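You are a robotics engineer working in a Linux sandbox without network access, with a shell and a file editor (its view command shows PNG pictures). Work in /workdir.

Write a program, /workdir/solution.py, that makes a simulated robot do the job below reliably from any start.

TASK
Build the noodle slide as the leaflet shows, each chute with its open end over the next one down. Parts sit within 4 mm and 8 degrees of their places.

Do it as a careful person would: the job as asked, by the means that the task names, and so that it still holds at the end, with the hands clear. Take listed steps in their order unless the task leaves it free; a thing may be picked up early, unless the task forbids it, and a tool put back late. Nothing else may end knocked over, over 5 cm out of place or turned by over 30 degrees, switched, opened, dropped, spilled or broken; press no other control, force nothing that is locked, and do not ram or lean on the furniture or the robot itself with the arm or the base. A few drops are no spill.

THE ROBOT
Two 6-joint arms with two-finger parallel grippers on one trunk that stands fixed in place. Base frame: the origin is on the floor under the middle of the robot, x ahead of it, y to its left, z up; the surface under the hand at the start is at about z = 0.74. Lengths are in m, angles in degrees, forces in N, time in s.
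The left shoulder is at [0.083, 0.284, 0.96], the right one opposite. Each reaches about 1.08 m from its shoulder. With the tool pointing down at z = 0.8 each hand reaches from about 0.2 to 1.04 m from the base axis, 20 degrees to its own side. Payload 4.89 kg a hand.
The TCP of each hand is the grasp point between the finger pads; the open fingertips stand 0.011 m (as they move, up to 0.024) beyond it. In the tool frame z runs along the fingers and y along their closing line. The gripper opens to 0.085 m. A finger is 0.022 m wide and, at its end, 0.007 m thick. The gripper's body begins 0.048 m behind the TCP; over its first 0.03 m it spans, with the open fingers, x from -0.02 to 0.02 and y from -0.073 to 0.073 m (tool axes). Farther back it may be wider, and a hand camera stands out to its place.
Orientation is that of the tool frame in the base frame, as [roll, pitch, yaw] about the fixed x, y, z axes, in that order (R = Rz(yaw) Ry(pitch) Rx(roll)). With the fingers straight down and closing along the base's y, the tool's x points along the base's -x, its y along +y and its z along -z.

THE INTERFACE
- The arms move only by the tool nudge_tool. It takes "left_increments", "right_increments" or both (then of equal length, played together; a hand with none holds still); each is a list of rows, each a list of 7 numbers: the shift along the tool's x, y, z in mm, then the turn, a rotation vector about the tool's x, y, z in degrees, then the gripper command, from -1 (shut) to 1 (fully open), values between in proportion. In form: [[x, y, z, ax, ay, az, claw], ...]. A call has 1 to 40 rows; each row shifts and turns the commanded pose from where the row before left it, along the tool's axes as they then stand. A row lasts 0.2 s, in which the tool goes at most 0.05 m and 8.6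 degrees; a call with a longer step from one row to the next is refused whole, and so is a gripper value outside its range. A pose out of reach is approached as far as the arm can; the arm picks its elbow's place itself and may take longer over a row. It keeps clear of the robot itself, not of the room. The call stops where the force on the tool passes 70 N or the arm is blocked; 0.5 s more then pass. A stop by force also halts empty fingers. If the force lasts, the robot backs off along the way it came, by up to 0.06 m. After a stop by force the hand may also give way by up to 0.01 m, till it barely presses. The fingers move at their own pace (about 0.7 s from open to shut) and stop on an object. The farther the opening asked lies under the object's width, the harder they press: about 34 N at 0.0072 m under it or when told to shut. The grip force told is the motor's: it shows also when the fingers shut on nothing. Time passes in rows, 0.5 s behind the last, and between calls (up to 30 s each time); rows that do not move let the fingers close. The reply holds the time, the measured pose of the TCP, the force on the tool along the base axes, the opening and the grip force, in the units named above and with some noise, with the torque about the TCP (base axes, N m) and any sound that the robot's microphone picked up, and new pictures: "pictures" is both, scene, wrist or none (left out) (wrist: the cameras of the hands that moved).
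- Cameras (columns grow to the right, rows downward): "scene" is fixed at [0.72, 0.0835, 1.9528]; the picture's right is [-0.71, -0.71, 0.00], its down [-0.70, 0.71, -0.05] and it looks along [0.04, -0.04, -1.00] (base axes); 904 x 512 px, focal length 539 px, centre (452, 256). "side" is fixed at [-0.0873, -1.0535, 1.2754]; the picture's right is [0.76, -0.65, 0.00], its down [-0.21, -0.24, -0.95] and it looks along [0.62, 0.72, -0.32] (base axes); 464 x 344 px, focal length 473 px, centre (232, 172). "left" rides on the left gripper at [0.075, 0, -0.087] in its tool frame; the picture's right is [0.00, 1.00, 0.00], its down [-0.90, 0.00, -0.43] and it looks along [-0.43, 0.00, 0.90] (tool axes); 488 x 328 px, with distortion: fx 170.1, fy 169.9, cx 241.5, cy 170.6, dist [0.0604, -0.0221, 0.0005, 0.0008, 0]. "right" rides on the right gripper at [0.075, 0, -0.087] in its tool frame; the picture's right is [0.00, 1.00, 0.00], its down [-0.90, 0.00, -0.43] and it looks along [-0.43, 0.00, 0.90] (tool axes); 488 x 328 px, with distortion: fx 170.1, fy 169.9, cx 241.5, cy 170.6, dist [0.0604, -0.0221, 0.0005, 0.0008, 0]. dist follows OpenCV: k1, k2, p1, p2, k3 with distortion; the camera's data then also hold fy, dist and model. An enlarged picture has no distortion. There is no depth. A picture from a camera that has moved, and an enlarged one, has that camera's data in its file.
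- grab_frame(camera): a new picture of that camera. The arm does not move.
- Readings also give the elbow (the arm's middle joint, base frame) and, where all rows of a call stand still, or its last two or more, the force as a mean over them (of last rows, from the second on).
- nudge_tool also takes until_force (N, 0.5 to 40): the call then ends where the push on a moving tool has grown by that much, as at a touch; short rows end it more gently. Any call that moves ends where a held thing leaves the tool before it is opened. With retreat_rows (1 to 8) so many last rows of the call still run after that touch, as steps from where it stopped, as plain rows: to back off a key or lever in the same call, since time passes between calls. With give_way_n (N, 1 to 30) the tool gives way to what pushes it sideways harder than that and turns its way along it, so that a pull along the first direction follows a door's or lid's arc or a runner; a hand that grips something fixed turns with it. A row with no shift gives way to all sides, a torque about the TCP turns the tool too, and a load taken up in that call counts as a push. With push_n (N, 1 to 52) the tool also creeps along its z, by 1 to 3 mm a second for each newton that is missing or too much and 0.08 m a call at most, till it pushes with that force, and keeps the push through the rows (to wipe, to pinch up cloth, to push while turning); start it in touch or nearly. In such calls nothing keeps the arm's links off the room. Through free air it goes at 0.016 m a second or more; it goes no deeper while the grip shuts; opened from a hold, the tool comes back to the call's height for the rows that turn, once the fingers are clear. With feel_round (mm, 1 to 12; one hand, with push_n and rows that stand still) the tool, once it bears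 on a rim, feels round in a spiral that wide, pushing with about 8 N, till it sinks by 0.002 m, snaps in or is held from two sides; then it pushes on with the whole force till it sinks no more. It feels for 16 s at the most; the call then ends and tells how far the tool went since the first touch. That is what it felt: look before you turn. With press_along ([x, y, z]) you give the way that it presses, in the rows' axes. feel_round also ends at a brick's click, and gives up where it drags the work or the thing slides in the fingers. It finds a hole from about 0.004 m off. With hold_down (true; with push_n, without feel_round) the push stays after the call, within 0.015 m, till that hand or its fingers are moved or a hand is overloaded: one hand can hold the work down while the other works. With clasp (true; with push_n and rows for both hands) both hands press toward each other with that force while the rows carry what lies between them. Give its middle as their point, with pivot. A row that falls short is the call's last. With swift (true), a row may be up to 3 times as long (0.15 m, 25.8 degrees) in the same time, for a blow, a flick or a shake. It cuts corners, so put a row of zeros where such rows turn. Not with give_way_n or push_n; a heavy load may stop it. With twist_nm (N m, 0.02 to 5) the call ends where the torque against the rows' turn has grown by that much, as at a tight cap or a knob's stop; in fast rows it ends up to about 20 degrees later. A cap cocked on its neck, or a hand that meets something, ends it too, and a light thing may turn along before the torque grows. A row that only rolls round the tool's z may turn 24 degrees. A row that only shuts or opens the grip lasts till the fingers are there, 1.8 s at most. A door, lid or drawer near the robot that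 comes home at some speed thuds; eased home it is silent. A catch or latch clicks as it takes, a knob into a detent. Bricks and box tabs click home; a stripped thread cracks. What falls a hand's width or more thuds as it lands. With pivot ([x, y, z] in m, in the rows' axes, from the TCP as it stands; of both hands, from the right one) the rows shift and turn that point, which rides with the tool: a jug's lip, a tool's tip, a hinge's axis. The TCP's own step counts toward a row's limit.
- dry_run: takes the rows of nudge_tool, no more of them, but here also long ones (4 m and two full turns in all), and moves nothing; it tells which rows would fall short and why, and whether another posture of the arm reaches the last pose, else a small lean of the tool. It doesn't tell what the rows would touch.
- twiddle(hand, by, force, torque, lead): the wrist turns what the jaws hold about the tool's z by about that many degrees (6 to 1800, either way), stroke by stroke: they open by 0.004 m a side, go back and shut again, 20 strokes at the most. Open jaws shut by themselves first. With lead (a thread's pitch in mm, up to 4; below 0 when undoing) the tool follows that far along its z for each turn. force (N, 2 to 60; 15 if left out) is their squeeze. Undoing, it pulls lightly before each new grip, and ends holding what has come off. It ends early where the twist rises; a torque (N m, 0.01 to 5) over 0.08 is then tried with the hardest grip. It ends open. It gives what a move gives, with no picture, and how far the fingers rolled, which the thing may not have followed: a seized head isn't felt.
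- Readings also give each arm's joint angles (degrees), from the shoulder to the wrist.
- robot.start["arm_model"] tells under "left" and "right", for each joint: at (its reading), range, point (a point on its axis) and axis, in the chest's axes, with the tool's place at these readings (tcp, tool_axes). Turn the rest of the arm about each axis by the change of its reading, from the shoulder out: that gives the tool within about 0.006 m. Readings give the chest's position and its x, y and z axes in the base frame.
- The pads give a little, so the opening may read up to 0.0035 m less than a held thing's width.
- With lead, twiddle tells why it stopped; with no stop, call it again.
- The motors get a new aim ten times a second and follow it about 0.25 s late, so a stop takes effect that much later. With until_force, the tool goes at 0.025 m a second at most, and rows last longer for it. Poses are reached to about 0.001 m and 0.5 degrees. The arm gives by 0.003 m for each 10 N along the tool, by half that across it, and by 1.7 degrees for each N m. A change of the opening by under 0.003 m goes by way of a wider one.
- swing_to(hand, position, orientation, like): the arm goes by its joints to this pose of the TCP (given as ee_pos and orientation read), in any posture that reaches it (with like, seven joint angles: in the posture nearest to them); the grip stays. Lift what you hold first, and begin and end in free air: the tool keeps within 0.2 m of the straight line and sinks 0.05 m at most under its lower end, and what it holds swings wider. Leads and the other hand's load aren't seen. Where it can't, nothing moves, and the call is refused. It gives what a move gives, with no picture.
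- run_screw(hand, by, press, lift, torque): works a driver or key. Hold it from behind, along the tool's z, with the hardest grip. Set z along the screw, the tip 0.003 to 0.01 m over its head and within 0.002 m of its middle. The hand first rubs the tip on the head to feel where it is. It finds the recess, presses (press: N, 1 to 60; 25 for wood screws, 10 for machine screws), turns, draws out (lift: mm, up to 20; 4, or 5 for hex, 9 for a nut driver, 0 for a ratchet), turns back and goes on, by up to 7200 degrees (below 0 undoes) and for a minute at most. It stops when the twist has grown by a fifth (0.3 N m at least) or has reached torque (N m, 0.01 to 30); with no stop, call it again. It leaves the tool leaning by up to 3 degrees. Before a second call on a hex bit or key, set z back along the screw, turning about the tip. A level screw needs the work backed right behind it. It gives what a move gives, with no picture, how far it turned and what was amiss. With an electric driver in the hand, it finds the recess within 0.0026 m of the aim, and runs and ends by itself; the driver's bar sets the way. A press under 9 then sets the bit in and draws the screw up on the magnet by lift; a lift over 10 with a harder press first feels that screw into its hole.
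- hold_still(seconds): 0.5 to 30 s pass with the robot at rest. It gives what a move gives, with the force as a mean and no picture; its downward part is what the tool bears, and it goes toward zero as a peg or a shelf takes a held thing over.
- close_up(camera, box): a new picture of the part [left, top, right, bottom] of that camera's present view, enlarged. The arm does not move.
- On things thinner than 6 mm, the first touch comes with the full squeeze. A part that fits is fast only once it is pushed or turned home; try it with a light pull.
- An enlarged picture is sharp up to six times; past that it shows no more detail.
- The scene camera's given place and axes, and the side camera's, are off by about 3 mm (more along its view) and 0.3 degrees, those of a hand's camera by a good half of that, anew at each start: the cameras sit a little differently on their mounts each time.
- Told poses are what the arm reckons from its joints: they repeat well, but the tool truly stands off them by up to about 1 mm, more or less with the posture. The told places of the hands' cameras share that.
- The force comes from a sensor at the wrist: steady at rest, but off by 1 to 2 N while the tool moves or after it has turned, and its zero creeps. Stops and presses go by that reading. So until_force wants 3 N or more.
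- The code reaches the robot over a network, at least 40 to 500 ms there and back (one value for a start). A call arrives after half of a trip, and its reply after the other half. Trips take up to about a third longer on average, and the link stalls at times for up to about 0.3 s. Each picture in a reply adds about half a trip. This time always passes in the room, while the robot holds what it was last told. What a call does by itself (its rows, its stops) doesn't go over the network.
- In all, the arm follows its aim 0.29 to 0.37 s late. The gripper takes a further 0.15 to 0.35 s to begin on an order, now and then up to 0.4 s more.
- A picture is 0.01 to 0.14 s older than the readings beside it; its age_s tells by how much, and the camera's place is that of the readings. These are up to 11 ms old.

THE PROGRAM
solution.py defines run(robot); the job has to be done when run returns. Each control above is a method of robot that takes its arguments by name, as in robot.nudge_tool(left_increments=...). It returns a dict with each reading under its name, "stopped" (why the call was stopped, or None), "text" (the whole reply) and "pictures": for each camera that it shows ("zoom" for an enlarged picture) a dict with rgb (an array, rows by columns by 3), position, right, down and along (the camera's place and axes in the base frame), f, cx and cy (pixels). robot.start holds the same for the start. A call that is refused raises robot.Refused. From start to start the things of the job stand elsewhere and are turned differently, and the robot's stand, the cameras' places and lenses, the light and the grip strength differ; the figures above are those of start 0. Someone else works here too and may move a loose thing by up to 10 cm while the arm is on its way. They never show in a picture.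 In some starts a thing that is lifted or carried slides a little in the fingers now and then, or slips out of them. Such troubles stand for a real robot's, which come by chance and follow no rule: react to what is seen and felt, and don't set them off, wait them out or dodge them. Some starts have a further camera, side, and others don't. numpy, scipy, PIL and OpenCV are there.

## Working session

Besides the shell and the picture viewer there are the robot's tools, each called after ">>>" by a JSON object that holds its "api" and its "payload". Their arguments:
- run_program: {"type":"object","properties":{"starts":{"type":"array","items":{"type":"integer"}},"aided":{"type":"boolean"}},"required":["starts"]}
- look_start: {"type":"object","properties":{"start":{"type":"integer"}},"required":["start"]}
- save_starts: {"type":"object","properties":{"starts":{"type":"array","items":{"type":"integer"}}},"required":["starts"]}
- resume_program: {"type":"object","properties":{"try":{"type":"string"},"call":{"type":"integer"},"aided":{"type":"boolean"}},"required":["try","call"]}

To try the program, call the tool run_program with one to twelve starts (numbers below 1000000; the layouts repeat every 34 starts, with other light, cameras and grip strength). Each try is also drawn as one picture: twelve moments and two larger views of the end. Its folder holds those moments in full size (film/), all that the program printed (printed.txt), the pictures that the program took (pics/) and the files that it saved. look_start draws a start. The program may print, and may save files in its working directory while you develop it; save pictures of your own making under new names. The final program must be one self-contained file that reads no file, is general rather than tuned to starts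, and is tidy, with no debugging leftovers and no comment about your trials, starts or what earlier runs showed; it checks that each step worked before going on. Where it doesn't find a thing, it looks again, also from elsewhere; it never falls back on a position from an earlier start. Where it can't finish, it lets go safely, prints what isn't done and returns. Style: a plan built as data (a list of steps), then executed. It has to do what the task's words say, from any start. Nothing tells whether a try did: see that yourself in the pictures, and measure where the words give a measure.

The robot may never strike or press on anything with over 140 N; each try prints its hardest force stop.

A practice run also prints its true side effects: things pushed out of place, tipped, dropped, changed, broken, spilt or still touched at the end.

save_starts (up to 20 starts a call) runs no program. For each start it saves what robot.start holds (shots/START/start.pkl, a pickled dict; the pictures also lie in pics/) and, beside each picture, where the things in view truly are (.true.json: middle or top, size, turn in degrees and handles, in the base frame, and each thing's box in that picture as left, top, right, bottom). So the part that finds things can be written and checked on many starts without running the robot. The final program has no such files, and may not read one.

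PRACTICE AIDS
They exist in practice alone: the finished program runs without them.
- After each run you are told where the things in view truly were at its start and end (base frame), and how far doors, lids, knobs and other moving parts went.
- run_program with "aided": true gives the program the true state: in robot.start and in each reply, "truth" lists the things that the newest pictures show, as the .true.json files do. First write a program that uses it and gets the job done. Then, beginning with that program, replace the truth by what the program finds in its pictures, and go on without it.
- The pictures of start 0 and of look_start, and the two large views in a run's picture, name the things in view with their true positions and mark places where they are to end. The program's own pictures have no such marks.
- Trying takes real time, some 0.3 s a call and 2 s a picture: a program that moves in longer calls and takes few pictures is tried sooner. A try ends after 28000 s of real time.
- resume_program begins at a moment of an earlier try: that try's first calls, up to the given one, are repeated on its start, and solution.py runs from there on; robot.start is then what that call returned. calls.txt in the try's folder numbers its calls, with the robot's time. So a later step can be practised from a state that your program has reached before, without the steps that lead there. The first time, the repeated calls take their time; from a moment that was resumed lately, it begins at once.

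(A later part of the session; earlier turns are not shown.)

View /workdir/dev/o.png

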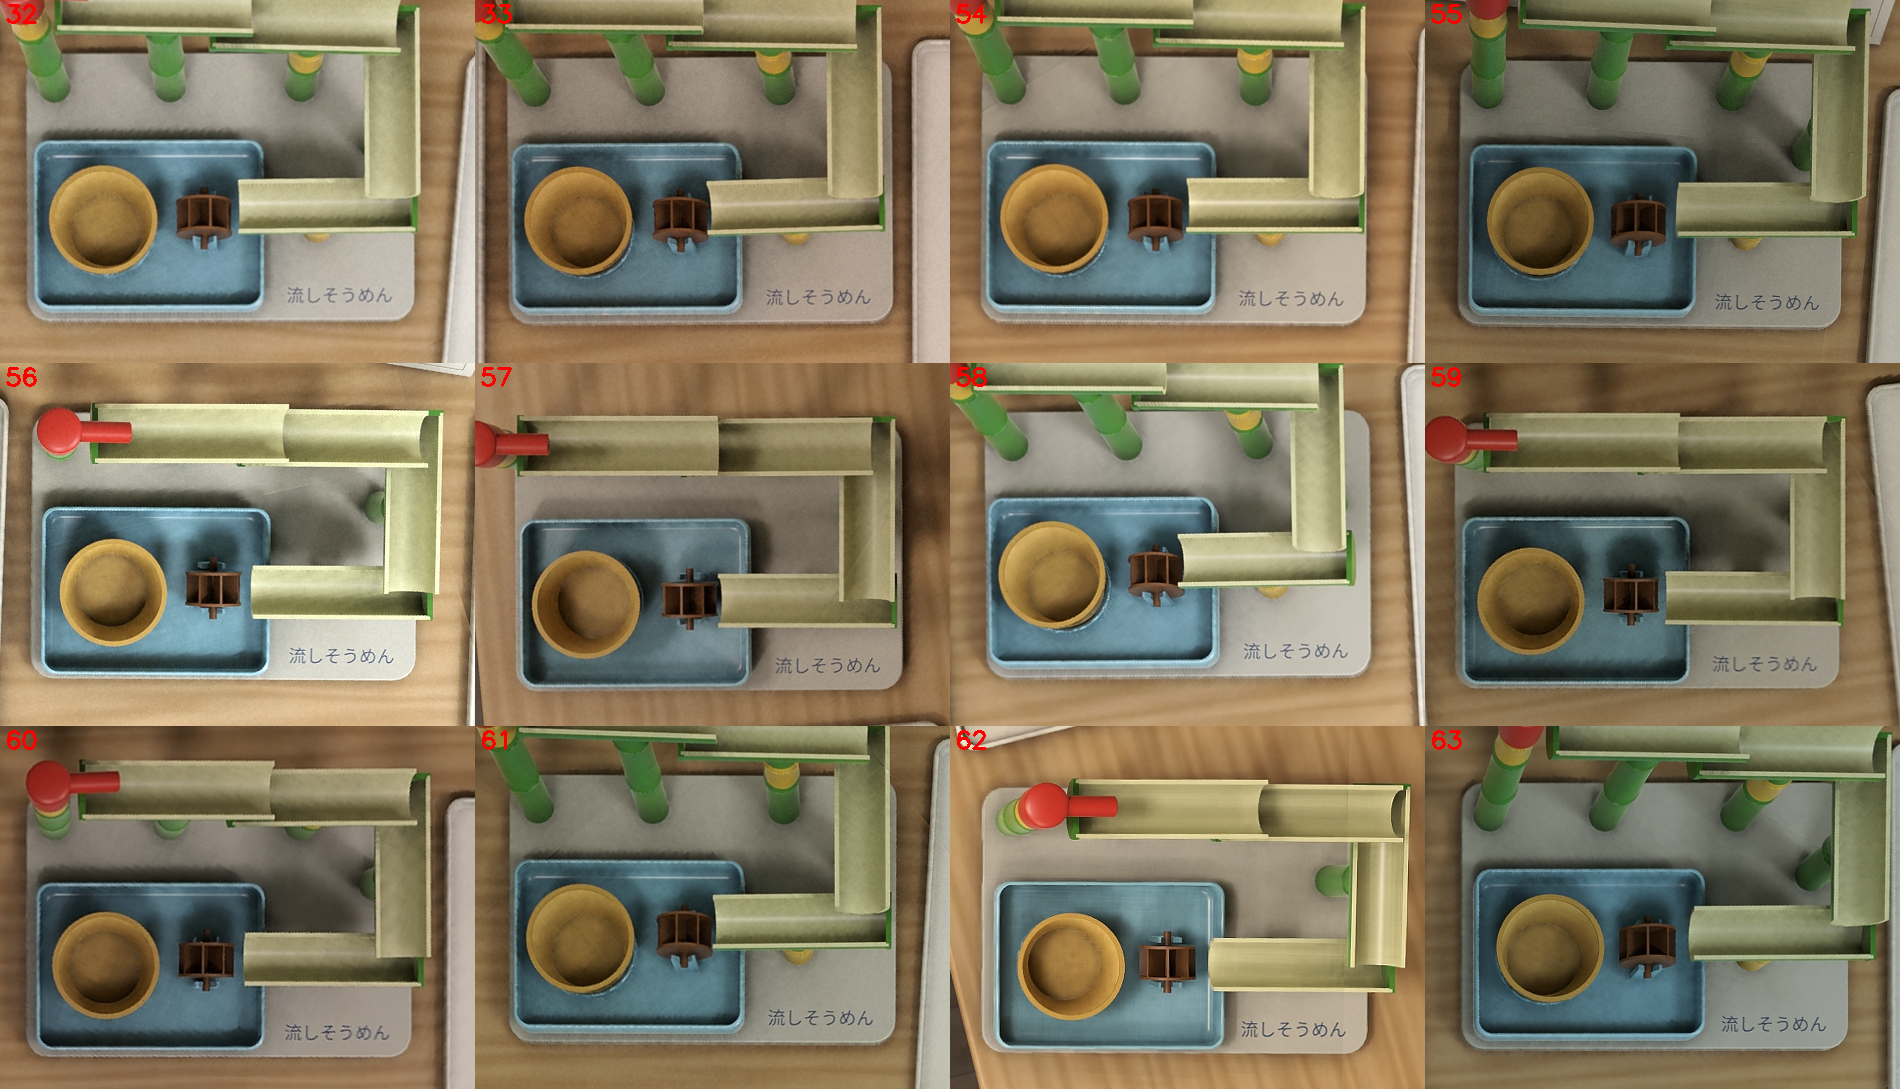

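```bash
cd /workdir; cat src/10_geom.py src/20_shapes.py src/22_robot.py src/25_kinds.py
```

```text
"""Builds the noodle slide from its leaflet.

PLAN lists the leaflet's steps. The parts are found by fitting their shapes to the cameras' pictures. Each one is
measured from close by, carried to its seat, lowered under a force limit and checked in a picture. After any
setback the table is surveyed anew and the steps that are left are taken up again.
"""
import collections
import functools
import itertools
import math

import cv2
import numpy as np
from scipy.spatial import cKDTree
from scipy.spatial.transform import Rotation

MM = 0.001
X_AXIS, Y_AXIS, Z_AXIS = np.eye(3)


class Setback(Exception):
    """Something did not go as planned; the job looks round and tries again."""


# ---------------------------------------------------------------- poses

def shift(x=0.0, y=0.0, z=0.0):
    pose = np.eye(4)
    pose[:3, 3] = x, y, z
    return pose


def turn(axis, degrees):
    pose = np.eye(4)
    pose[:3, :3] = cv2.Rodrigues(np.asarray(axis, float) * math.radians(degrees))[0]
    return pose


def inverse(pose):
    out = np.eye(4)
    out[:3, :3] = pose[:3, :3].T
    out[:3, 3] = -pose[:3, :3].T @ pose[:3, 3]
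    return out


def carry(pose, points):
    return points @ pose[:3, :3].T + pose[:3, 3]


def from_twist(twist):
    pose = shift(*twist[:3])
    pose[:3, :3] = cv2.Rodrigues(np.array(twist[3:], float))[0]
    return pose


def to_twist(pose):
    return np.r_[pose[:3, 3], Rotation.from_matrix(pose[:3, :3]).as_rotvec()]


def gap(a, b):
    """Distance and angle (degrees) between two poses."""
    twist = to_twist(inverse(a) @ b)
    return np.linalg.norm(twist[:3]), math.degrees(np.linalg.norm(twist[3:]))


def between(a, b, share):
    """The pose that share of the straight way from a to b."""
    return a @ from_twist(to_twist(inverse(a) @ b) * share)


def unit(vectors):
    return vectors / (np.linalg.norm(vectors, axis=-1, keepdims=True) + 1e-12)


def tilt_of(pose):
    return math.degrees(math.acos(np.clip(pose[2, 2], -1, 1)))


def pointing(heading, lean=0.0):
    """Tool pointing down, then leaned toward the heading; the camera trails behind it."""
    return turn(Z_AXIS, heading) @ turn(Y_AXIS, 180 - lean)


def spread(mm, degrees):
    """Standard deviations of a twist; each argument is one value or three."""
    return np.r_[np.broadcast_to(mm, 3) * MM, np.radians(np.broadcast_to(degrees, 3))]


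# ---------------------------------------------------------------- shapes (drawn in mm)

OTHER, GREEN, PALE, YELLOW, RED, BROWN, BLUE, DARK, WHITE, WOOD = range(10)


def circle(radius, z, x=0.0, y=0.0, count=36):
    a = np.arange(count) * 2 * math.pi / count
    return np.c_[x + radius * np.cos(a), y + radius * np.sin(a), np.full(count, z)]


def oblong(x0, x1, y0, y1, z, corner=0.0):
    centres = [(x1 - corner, y1 - corner), (x0 + corner, y1 - corner),
               (x0 + corner, y0 + corner), (x1 - corner, y0 + corner)]
    steps = np.linspace(0, 1, 5) if corner else [0]
    return np.array([(x + corner * math.cos((k + s) * math.pi / 2),
                      y + corner * math.sin((k + s) * math.pi / 2), z)
                     for k, (x, y) in enumerate(centres) for s in steps])


def solid(rings, colour, pose=np.eye(4)):
    """Triangles of the closed body through the rings, and their colour."""
    rings = carry(pose, np.array(rings, float)) * MM
    ends = [np.broadcast_to(ring.mean(0), (1,) + ring.shape) for ring in (rings[0], rings[-1])]
    rings = np.concatenate([ends[0], rings, ends[1]])
    onward = np.roll(rings, -1, 1)
    faces = np.concatenate([np.stack(corners, 2).reshape(-1, 3, 3) for corners in (
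        (rings[:-1], onward[:-1], onward[1:]), (rings[:-1], onward[1:], rings[1:]))])
    areas = np.linalg.norm(np.cross(faces[:, 1] - faces[:, 0], faces[:, 2] - faces[:, 0]), axis=1)
    faces = faces[areas > 1e-12]
    return (faces if np.linalg.det(faces).sum() > 0 else faces[:, ::-1]), colour


def turned(profile, colour, pose=np.eye(4), count=36):
    return solid([circle(r, z, count=count) for r, z in profile], colour, pose)


def block(x0, x1, y0, y1, z0, z1, colour=OTHER, pose=np.eye(4)):
    return solid([oblong(x0, x1, y0, y1, z) for z in (z0, z1)], colour, pose)


class Shape:
    """Closed bodies with their faces, outward edges and a cloud of surface points."""

    def __init__(self, *bodies, spacing=4 * MM):
        self.faces = np.concatenate([faces for faces, _ in bodies])
        self.colours = np.concatenate([np.broadcast_to(c, len(f)) for f, c in bodies])
        cross = np.cross(self.faces[:, 1] - self.faces[:, 0], self.faces[:, 2] - self.faces[:, 0])
        self.normals = unit(cross)
        self.hulls = [np.unique(faces.reshape(-1, 3).round(6), axis=0) for faces, _ in bodies]
        self.corners = np.concatenate(self.hulls)
        self.middle = (self.corners.min(0) + self.corners.max(0)) / 2
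        self.radius = np.linalg.norm(self.corners - self.middle, axis=1).max()
        self.body = np.concatenate([np.full(len(f), k) for k, (f, _) in enumerate(bodies)])
        self.areas = np.linalg.norm(cross, axis=1) / 2
        self._find_edges()
        points = np.r_[self.edges[self.creased, 0], self.scatter(int(3 * self.areas.sum() / spacing ** 2))[0]]
        self.cloud = points[np.unique(np.floor(points / spacing), axis=0, return_index=True)[1]]

    def _find_edges(self):
        keys = np.round(self.faces * 1e6).astype(int).tolist()
        seen, ends, sides = {}, [], []
        for face, k in itertools.product(range(len(keys)), range(3)):
            a, b = tuple(keys[face][k]), tuple(keys[face][(k + 1) % 3])
            other = seen.pop((self.body[face], b, a), None)
            if other is None:
                seen[self.body[face], a, b] = face
            elif self.normals[face] @ self.normals[other] < 0.9995 and (
                    self.normals[face] @ (self.faces[other] - self.faces[face]).sum(0) < 0):
                line = np.linspace(a, b, 2 + int(math.dist(a, b) / 12000)) * 1e-6
                ends += zip(line[:-1], line[1:])
                sides += [(face, other)] * (len(line) - 1)
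        self.edges, self.sides = np.array(ends), np.array(sides)
        self.creased = np.prod(self.normals[self.sides], 1).sum(1) < 0.9

    def scatter(self, count):
        """Points spread evenly over the surface, and the faces that they lie on."""
        chosen = np.searchsorted(np.cumsum(self.areas), (np.arange(count) + 0.5) / count * self.areas.sum())
        shares = np.random.default_rng(0).dirichlet([1, 1, 1], count)
        return np.einsum('nk,nkj->nj', shares, self.faces[chosen]), chosen

    def patches(self, eye):
        """Colour and corners of each patch that faces the eye, in the order for painting them."""
        facing = (self.normals * (eye - self.faces[:, 0])).sum(1) > 0
        order = 10 * self.body - self.colours
        return [(-key % 10, self.faces[facing & (order == key)].reshape(-1, 3)) for key in np.unique(order[facing])]


class Assembly:
    """The edges and faces of several placed shapes, to be fitted as one."""

    def __init__(self, members):
        shapes = [shape for shape, _ in members]
        firsts = np.cumsum([0] + [len(shape.faces) for shape in shapes])
        self.faces = np.concatenate([carry(pose, shape.faces) for shape, pose in members])
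        self.edges = np.concatenate([carry(pose, shape.edges) for shape, pose in members])
        self.normals = np.concatenate([shape.normals @ pose[:3, :3].T for shape, pose in members])
        self.sides = np.concatenate([shape.sides + first for shape, first in zip(shapes, firsts)])
        self.colours = np.concatenate([shape.colours for shape in shapes])
        self.creased = np.concatenate([shape.creased for shape in shapes])
        self.middle = shapes[0].middle


def peg(x, y, z, colour):
    return solid([oblong(x - half, x + half, y - half, y + half, z + level)
                  for half, level in ((6, 0), (6, 10), (4, 12))], colour)


def post_shape(height, colour):
    profile = [(12.6, 0), (12.6, height - 8), (13.7, height - 7), (13, height - 6), (13, height)]
    return Shape(turned(profile, colour), peg(0, 0, height, colour))


def chute_shape():
    tipped = shift(0, 0, 34.3) @ turn(Y_AXIS, 3)
    arc = [(math.cos(a), -math.sin(a)) for a in np.radians(np.linspace(-7.3, 187.3, 15))]
    section = ((-66.6, 17), (-66.6, 20.4), (63.1, 20.4), (63.1, 17))
    faces, _ = solid([[(x, r * y, r * z) for x, r in section] for y, z in arc], GREEN, tipped)
    outside = np.linalg.norm(carry(inverse(tipped), faces / MM)[..., 1:], axis=2).min(1) > 20
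    end = solid([[(x, 20.7 * y, 20.7 * z) for y, z in arc] for x in (-70.8, -66.6)], GREEN, tipped)
    return Shape(turned([(13.2, 0), (13.2, 15)], GREEN), (faces, np.where(outside, GREEN, PALE)), end)


def spout_shape():
    profile = [(15, 0), (15, 35), (14.8, 35.7), (14.3, 36.3), (13.5, 36.7), (7.5, 37.7), (1, 38)]
    return Shape(turned(profile, RED), turned([(7, 13), (7, 47)], RED, shift(0, 0, 29.5) @ turn(Y_AXIS, 97), 24))


def cup_shape():
    return Shape(turned([(32, 0), (39, 37), (41.5, 37), (41.5, 41), (37.7, 41), (30, 3)], YELLOW, count=48))


def wheel_shape():
    profile = [(3, -24), (3, -13), (22, -13), (22, -11), (20.5, -11)]
    return Shape(turned(profile + [(r, -z) for r, z in profile[::-1]], BROWN, turn(X_AXIS, -90)))


def base_shape(sites):
    basin = [oblong(-146 + inset, 34 - inset, -101 + inset, 31 - inset, z, 12 - inset)
             for inset, z in ((0, 12), (0, 36.5), (2.7, 36.5), (2.7, 16))]
    bodies = [solid([oblong(-154.5, 154.5, -106.5, 106.5, z, 17.5) for z in (0, 13.3)], WHITE), solid(basin, BLUE),
              turned([(37.9, 15), (37.9, 20.7), (34.2, 20.7), (34.2, 15.5)], BLUE, shift(*sites['ring'][:2]), 48)]
    bodies += [peg(*place, DARK) for site, place in sites.items() if site.endswith('peg')]
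    forks = shift(*sites['forks'][:2])
    for ys in ((-19.5, -15.5), (15.5, 19.5)):
        bodies.append(block(-9, 9, *ys, 15, 39, BLUE, forks))
        bodies += [solid([oblong(*sorted((way * x, way * 9)), *ys, z) for x, z in ((3.4, 39), (3.4, 45), (6.9, 50))],
                         BLUE, forks) for way in (-1, 1)]
    return Shape(*bodies)


def leaflet_shape():
    card = solid([oblong(0, 297, -210, 210, z) for z in (-1, 0)], WHITE, shift(0, 0, 6) @ turn(Y_AXIS, -60))
    return Shape(card, spacing=9 * MM)


# ---------------------------------------------------------------- the robot's own geometry

def finger_tip(opening):
    """How far the fingertips stand beyond the TCP."""
    return (math.sqrt(57 ** 2 - (opening / MM / 2 - 5.7) ** 2) - 32.5) * MM


class Gripper:
    """Fingers, palm and camera in the tool frame, as six-sided bodies."""
    made = {}

    @classmethod
    def at(cls, opening):
        key = round(opening / MM)
        if key not in cls.made:
            cls.made[key] = cls(key)
        return cls.made[key]

    def __init__(self, opening):
        y, z = opening / 2, finger_tip(opening * MM) / MM
        elbow = -68 - 0.3 * max(opening - 26, 0)
        finger = [(11, [(y, z), (y + 7, z), (y + 7, z - 37), (y, z - 37)]),
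                  (8, [(y + 7, z - 6), (y + 13, z - 6), (y + 14, z - 37), (y + 7, z - 37)]),
                  (18, [(y + 1, z - 36), (y + 15, z - 36), (20, -80), (6, -74)]),
                  (14, [(y + 13, z - 32), (y + 33, z - 42), (73, elbow), (38, -88)])]
        bodies = [solid([[(x, side * b, c) for b, c in section] for x in (-half, half)], DARK)
                  for half, section in finger for side in (-1, 1)]
        bodies += [solid([oblong(-15, 15, -24, 24, -47), oblong(-28, 28, -43, 43, -82)], DARK),
                   block(-30, 30, -43, 43, -100, -82), block(-58, -30, -18, 18, -122, -81),
                   solid([oblong(66, 98, -15, 15, -83), oblong(30, 98, -15, 15, -122)], DARK)]
        self.faces = np.concatenate([faces for faces, _ in bodies[:-1]])
        self.hulls = [np.unique(faces.reshape(-1, 3), axis=0) for faces, _ in bodies]
        self.corners = np.concatenate(self.hulls)
        planes = []
        for (faces, _), hull in zip(bodies, self.hulls):
            normals = unit(np.cross(faces[:, 1] - faces[:, 0], faces[:, 2] - faces[:, 0]))
            normals = np.resize(np.unique(normals.round(4), axis=0), (6, 3))
            planes.append(np.c_[normals, -(hull @ normals.T).max(0)])
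        self.planes = np.array(planes).transpose(2, 1, 0).reshape(4, -1).astype(np.float32)

    def distances(self, points):
        """Least distance of any of the points from each body."""
        heights = points.astype(np.float32) @ self.planes[:3] + self.planes[3]
        return heights.reshape(-1, 6, len(self.hulls)).max(1).min(0, initial=1.0)


class Linkage:
    """Closed-form kinematics of one arm with its elbow up and its wrist outward."""

    def __init__(self, start, side):
        model = start['arm_model'][side]
        points, across = np.array(model['point']), np.array(model['axis'][1])
        flat = points - np.outer((points - points[0]) @ across, across)
        self.sign = 1 if side == 'left' else -1
        self.root = np.array(start['chest position']) + points[0]
        self.upper, self.fore = np.linalg.norm(flat[[3, 4]] - flat[[1, 3]], axis=1)
        self.link = abs((points[6] - points[4]) @ model['axis'][5])
        self.offset = (points[5] - points[0]) @ across
        self.length = (np.array(model['tcp']) - points[5]) @ model['tool_axes'][2]
        self.limits = np.array(model['range'])[[0, 1, 3, 4, 5, 6]] + (4, -4)
        self.limits[2, 0], self.limits[4] = 12, (25, 155)

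    def solve(self, poses):
        """Joint angles (degrees) for tool poses, and whether each is within reach."""
        x_tool, z_tool = poses[..., :3, 0], poses[..., :3, 2]
        wrist = poses[..., :3, 3] - self.length * z_tool - self.root
        radial = np.sqrt(np.maximum(wrist[..., 0] ** 2 + wrist[..., 1] ** 2 - self.offset ** 2, 1e-6))
        pan = np.arctan2(wrist[..., 1], wrist[..., 0]) - np.arctan2(self.offset, radial)
        out = np.stack([np.cos(pan), np.sin(pan), 0 * pan], -1)
        across = np.cross(Z_AXIS, out)
        link = unit(np.cross(z_tool, across))
        rise = np.arctan2(link[..., 2], (link * out).sum(-1))
        x, z = radial - self.link * np.cos(rise), wrist[..., 2] - self.link * np.sin(rise)
        elbow = np.arccos(np.clip((x * x + z * z - self.upper ** 2 - self.fore ** 2)
                                  / (2 * self.upper * self.fore), -1, 1))
        lift = np.arctan2(x, z) - np.arctan2(self.fore * np.sin(elbow), self.upper + self.fore * np.cos(elbow))
        sway = np.arcsin(np.clip((z_tool * across).sum(-1), -1, 1))
        roll = np.arctan2((np.cross(link, x_tool) * z_tool).sum(-1), -(link * x_tool).sum(-1))
        joints = np.degrees(np.stack([-self.sign * pan, lift, elbow, lift + elbow + rise,
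                                      math.pi / 2 + self.sign * sway, self.sign * roll], -1))
        return joints, ((joints >= self.limits[:, 0]) & (joints <= self.limits[:, 1])).all(-1)

    def place(self, joints):
        """Tool pose and the chain of points from shoulder to gripper for joint angles."""
        pan, lift, elbow, pitch, sway, roll = np.radians(joints)
        out = np.array([math.cos(pan), -self.sign * math.sin(pan), 0])
        across = np.array([-out[1], out[0], 0])
        upper, fore, link = (out * math.sin(a) + Z_AXIS * math.cos(a)
                             for a in (lift, lift + elbow, lift + elbow - pitch + math.pi / 2))
        down = Z_AXIS * -(link @ out) + out * link[2]
        z_tool = down * math.sin(sway) - self.sign * across * math.cos(sway)
        side = across * math.sin(sway) + self.sign * down * math.cos(sway)
        x_tool = -link * math.cos(roll) - self.sign * side * math.sin(roll)
        y_tool = side * math.cos(roll) - self.sign * link * math.sin(roll)
        chain = np.cumsum([self.root + self.offset * across, self.upper * upper, -self.offset * across,
                           self.fore * fore, self.offset * across, self.link * link,
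                           (self.length - 0.11) * z_tool], axis=0)
        pose = np.eye(4)
        pose[:3] = np.array([x_tool, y_tool, z_tool, chain[5] + self.length * z_tool]).T
        return pose, chain


# ---------------------------------------------------------------- the kinds of parts

class Grip:
    """A way to hold a part: the pads meet it at centre, and their tips reach bite beyond that.
    The fingers open by spare more than its width."""

    def __init__(self, centre, frame, width, bite, cost, spare=13):
        self.width, self.cost, self.spare = width * MM, cost, spare * MM
        self.pose = shift(*np.multiply(centre, MM)) @ frame @ shift(0, 0, bite * MM - finger_tip(self.width))
        self.opening = self.width + self.spare
        self.fits = None


def corner_grip(level, frame, width, deep, cost):
    """Aslant on a round body, with the foremost corners of the pads at a level and so deep past its axis."""
    onward = unit(frame[:3, 2] * (1, 1, 0))
    across = frame[:3, 0] * math.copysign(1, frame[:3, 0] @ onward)
    return Grip(level * Z_AXIS + deep * onward - 11 * across, frame, width, 0, cost)


def post_grips(height):
    """Round the shaft; for a post that lies, aslant with the pads' corners, and in a narrow place
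    also tightly, by the peg or by the ends."""
    levels = ((height - 17, 15, 0), (height / 2, 8, 1)) if height > 50 else ((24, 9, 0), (26, 5, 0.4), (18, 8, 1))
    grips = [Grip((0, 0, level), pointing(heading, lean), 26, bite, cost + (lean < 0))
             for heading in range(0, 360, 15) for lean in range(-135, 136, 15) for level, bite, cost in levels]
    for heading, lean, side in itertools.product(range(0, 360, 6), (30, 45, 60, 75, 105, 120, 135), (-1, 1)):
        level, frame = height / 2 + (11 if lean < 90 else -7), pointing(heading, side * lean)
        grips += [corner_grip(level, frame, 26, deep, cost + (side < 0)) for deep, cost in ((8.8, 3), (5, 8))]
    for heading, lean in itertools.product(range(0, 360, 10), (-90, 90)):
        frame = pointing(heading, lean)
        grips += [Grip((0, 0, level), frame, 26, 3, 6, 6) for level in range(0, height, 8)]
        grips.append(Grip((0, 0, height + 14), frame, 12, 5, 7, 11))
        grips += [Grip((0, 0, 24), frame @ turn(Z_AXIS, 90), 48, 3, 7, 6)] * (height < 50)
    return grips


def trough_grips(x, frame, cost):
    """Across a chute's trough, or on one of its walls, at a place along it."""
    axis = np.array([x, 0, 34.3 - x * 0.052])
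    for roll in (0, -8, 8, -15, 15, -22, 22, -29, 29):
        yield Grip(axis - 0.8 * Z_AXIS, turn(X_AXIS, roll) @ frame, 40, 10 + abs(roll) / 12, cost + (roll / 13) ** 2)
    for side, roll in itertools.product((-1, 1), (8, 18, 27, 36)):
        rolled, half = turn(X_AXIS, -side * roll), math.radians(roll + 7.3)
        inner = 17 * math.cos(half)  # the inner pad spans a chord from the rim to its tip
        yield Grip(axis + carry(rolled, side * (inner + 20.4) / 2 * Y_AXIS), rolled @ frame, 20.4 - inner,
                   17 * math.sin(half) + 1, cost + 5 + roll / 12, 13 - roll / 8)


def chute_grips():
    """On the trough, or on the plate at its closed end, past the nearer rim; for one that has
    fallen over also across that plate, or round the foot."""
    grips = []
    for heading, lean in itertools.product((0, 180), range(-135, 136, 15)):
        for x in (0, -25, 25, -50, 50) if abs(lean) <= 45 else (0, -25, 25):
            grips += trough_grips(x, pointing(heading, lean), (lean < 0) + (x / 25) ** 2)
        if abs(lean) <= 60:
            frame = turn(Y_AXIS, 3) @ pointing(heading + 90, lean)
            way = math.copysign(1, frame[1, 2])
            centre = np.array([-68.5, -17 * way, 40.8]) + 14 * way * np.cross(X_AXIS, frame[:3, 2])
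            grips.append(Grip(centre, frame, 4, 11 + lean ** 2 / 240, 6 + (lean < 0)))
            grips += [Grip((-63, 0, 28.6), turn(Y_AXIS, 3) @ turn(X_AXIS, roll) @ pointing(heading, lean), 23.3, 7, 7)
                      for roll in (-90, 90)]
    for heading, side in itertools.product(range(0, 360, 15), (-1, 1)):
        grips += [Grip((0, 0, 1), pointing(heading, side * lean), 26.4, bite, 6 + (side < 0))
                  for lean, bite in ((120, 2), (135, 3), (150, 4), (180, 9))]
    return grips


def spout_grips():
    """Round the body or the nozzle; for a spout that lies, under the nozzle."""
    grips = [Grip((0, 0, level), pointing(heading, lean), 30, bite, cost + (lean < 0))
             for heading in (0, 9, 18, 162, 171, 180, 189, 198, 342, 351) for lean in range(-135, 136, 15)
             for level, bite, cost in ((24, 9, 0), (26, 5, 0.4), (18, 8, 1))]
    for heading, lean in itertools.product((70, 80, 90, 100, 110, 250, 260, 270, 280, 290), range(-135, 136, 15)):
        frame, cost = pointing(heading, lean), 6 + (lean < 0)
        if abs(lean) >= 30:
            grips += [Grip((0, 0, level), frame, 30, bite, cost - level / 4)
                      for level, bite in ((0, 3), (4, 3), (7, 3), (7, 7))]
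        if abs(lean) in (45, 60):
            grips += [corner_grip(level, frame, 30, 5.5, cost) for level in (10, 12, 14, 17)]
    return grips + [Grip((35, 0, 25.2), turn(Y_AXIS, 7) @ turn(X_AXIS, roll) @ pointing(heading, lean), 14, 6, 8)
                    for roll in range(0, 360, 15) for heading in (0, 180) for lean in (-15, 0, 15)]


def cup_grips():
    """On the rim; for a cup that has fallen over also round its foot."""
    grips = []
    for spun, side in itertools.product(turns(Z_AXIS, 15), (-1, 1)):
        rim, wall = carry(spun, np.array([38, 0, 35])), spun @ turn(Y_AXIS, 8)
        grips += [Grip(rim, wall @ pointing(side * 90, lean), 6, 6, lean < 0) for lean in range(-60, 61, 15)]
        grips += [Grip((0, 0, 5), spun @ pointing(0, side * lean), 70, 9, 8 + (side < 0))
                  for lean in range(75, 181, 15)]
    return grips


def stub_grip(frame, outward):
    """On one end of the wheel's axle, with the corners of the pads just short of the disc."""
    across = frame[:3, 0] * math.copysign(1, frame[:3, 0] @ outward)
    overlap = 4.8 / (across - frame[:3, 2]).dot(outward)
    return Grip(20.5 * outward + (11 - overlap) * across, frame, 6, overlap, 8)


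def wheel_grips():
    """Across the discs or by the axle's ends; for a wheel that has fallen also by one disc or one end."""
    grips = []
    for spin, heading in itertools.product(range(0, 360, 15), (0, 180)):
        spun = turn(Y_AXIS, spin)
        grips += [Grip((0, 0, 0), spun @ pointing(heading + 90, lean), 44, 7 - abs(lean) / 15, 0.5 + (lean < 0))
                  for lean in range(-45, 46, 15)]
        grips.append(Grip((0, 0, 0), spun @ pointing(heading), 48, 8, 0))
        for lean in range(-90, 91, 15):
            frame = spun @ pointing(heading + 90, lean)
            outward = Y_AXIS * math.copysign(1, -frame[1, 2] if lean else heading - 90)
            grips += [stub_grip(frame, outward)] + [Grip(12 * outward, frame, 44, 5, 7)] * (abs(lean) > 30)
    return grips


class Kind:
    """A sort of thing. rests are the ways it can lie, the proper one first; twins are the turns
    that leave it the same; depth is how far it goes down into its seat."""

    def __init__(self, name, shape, colours, rests=(), twins=(np.eye(4),), grips=(), depth=12, height=0):
        self.name, self.shape, self.colours, self.grips = name, shape, colours, grips
        self.grip_poses, self.grip_costs = np.array([g.pose for g in grips]), np.array([g.cost for g in grips])
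        self.twins, self.depth, self.height = np.array(twins), depth * MM, height * MM
        self.rests = [shift(0, 0, -carry(r, shape.corners)[:, 2].min()) @ r for r in (np.eye(4), *rests)]


def turns(axis, step):
    return [turn(axis, angle) for angle in range(0, 360, step)]


SITES = {'first peg': (-132.1, 80.4, 14), 'second peg': (-40.1, 80.4, 14), 'third peg': (64.9, 80.4, 14),
         'fourth peg': (124.9, 32.4, 14), 'fifth peg': (76.9, -31.6, 14),
         'ring': (-89.9, -34.8, 15.7), 'forks': (-12.1, -31.6, 42)}
PEGS = [site for site in SITES if site.endswith('peg')]

BASE = Kind('base', base_shape(SITES), (BLUE, WHITE, DARK))
LEAFLET = Kind('leaflet', leaflet_shape(), (WHITE,))
LEAFLET.rests = [np.eye(4)]
LONG_POST = Kind('long post', post_shape(72, GREEN), (GREEN, PALE), [turn(X_AXIS, 90)], turns(Z_AXIS, 90),
                 post_grips(72), height=72)
SHORT_POST = Kind('short post', post_shape(36, YELLOW), (YELLOW,), [turn(X_AXIS, 90)], turns(Z_AXIS, 90),
                  post_grips(36), height=36)
CHUTE = Kind('chute', chute_shape(), (GREEN, PALE),
             [turn(Y_AXIS, -16), turn(X_AXIS, 78), turn(X_AXIS, -78), turn(Y_AXIS, -93), turn(Y_AXIS, 177)],
             grips=chute_grips())
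SPOUT = Kind('spout', spout_shape(), (RED,),
             [turn(Y_AXIS, 10) @ turn(X_AXIS, 90), turn(Y_AXIS, 10) @ turn(X_AXIS, -90), turn(Y_AXIS, 175)],
             grips=spout_grips())
CUP = Kind('cup', cup_shape(), (YELLOW,), [turn(X_AXIS, 76), turn(X_AXIS, 180)], turns(Z_AXIS, 15), cup_grips(),
           depth=6)
WHEEL = Kind('water wheel', wheel_shape(), (BROWN,), [turn(X_AXIS, 60)],
             [flip @ spin for flip in turns(Z_AXIS, 180) for spin in turns(Y_AXIS, 15)], wheel_grips(), depth=32)
```

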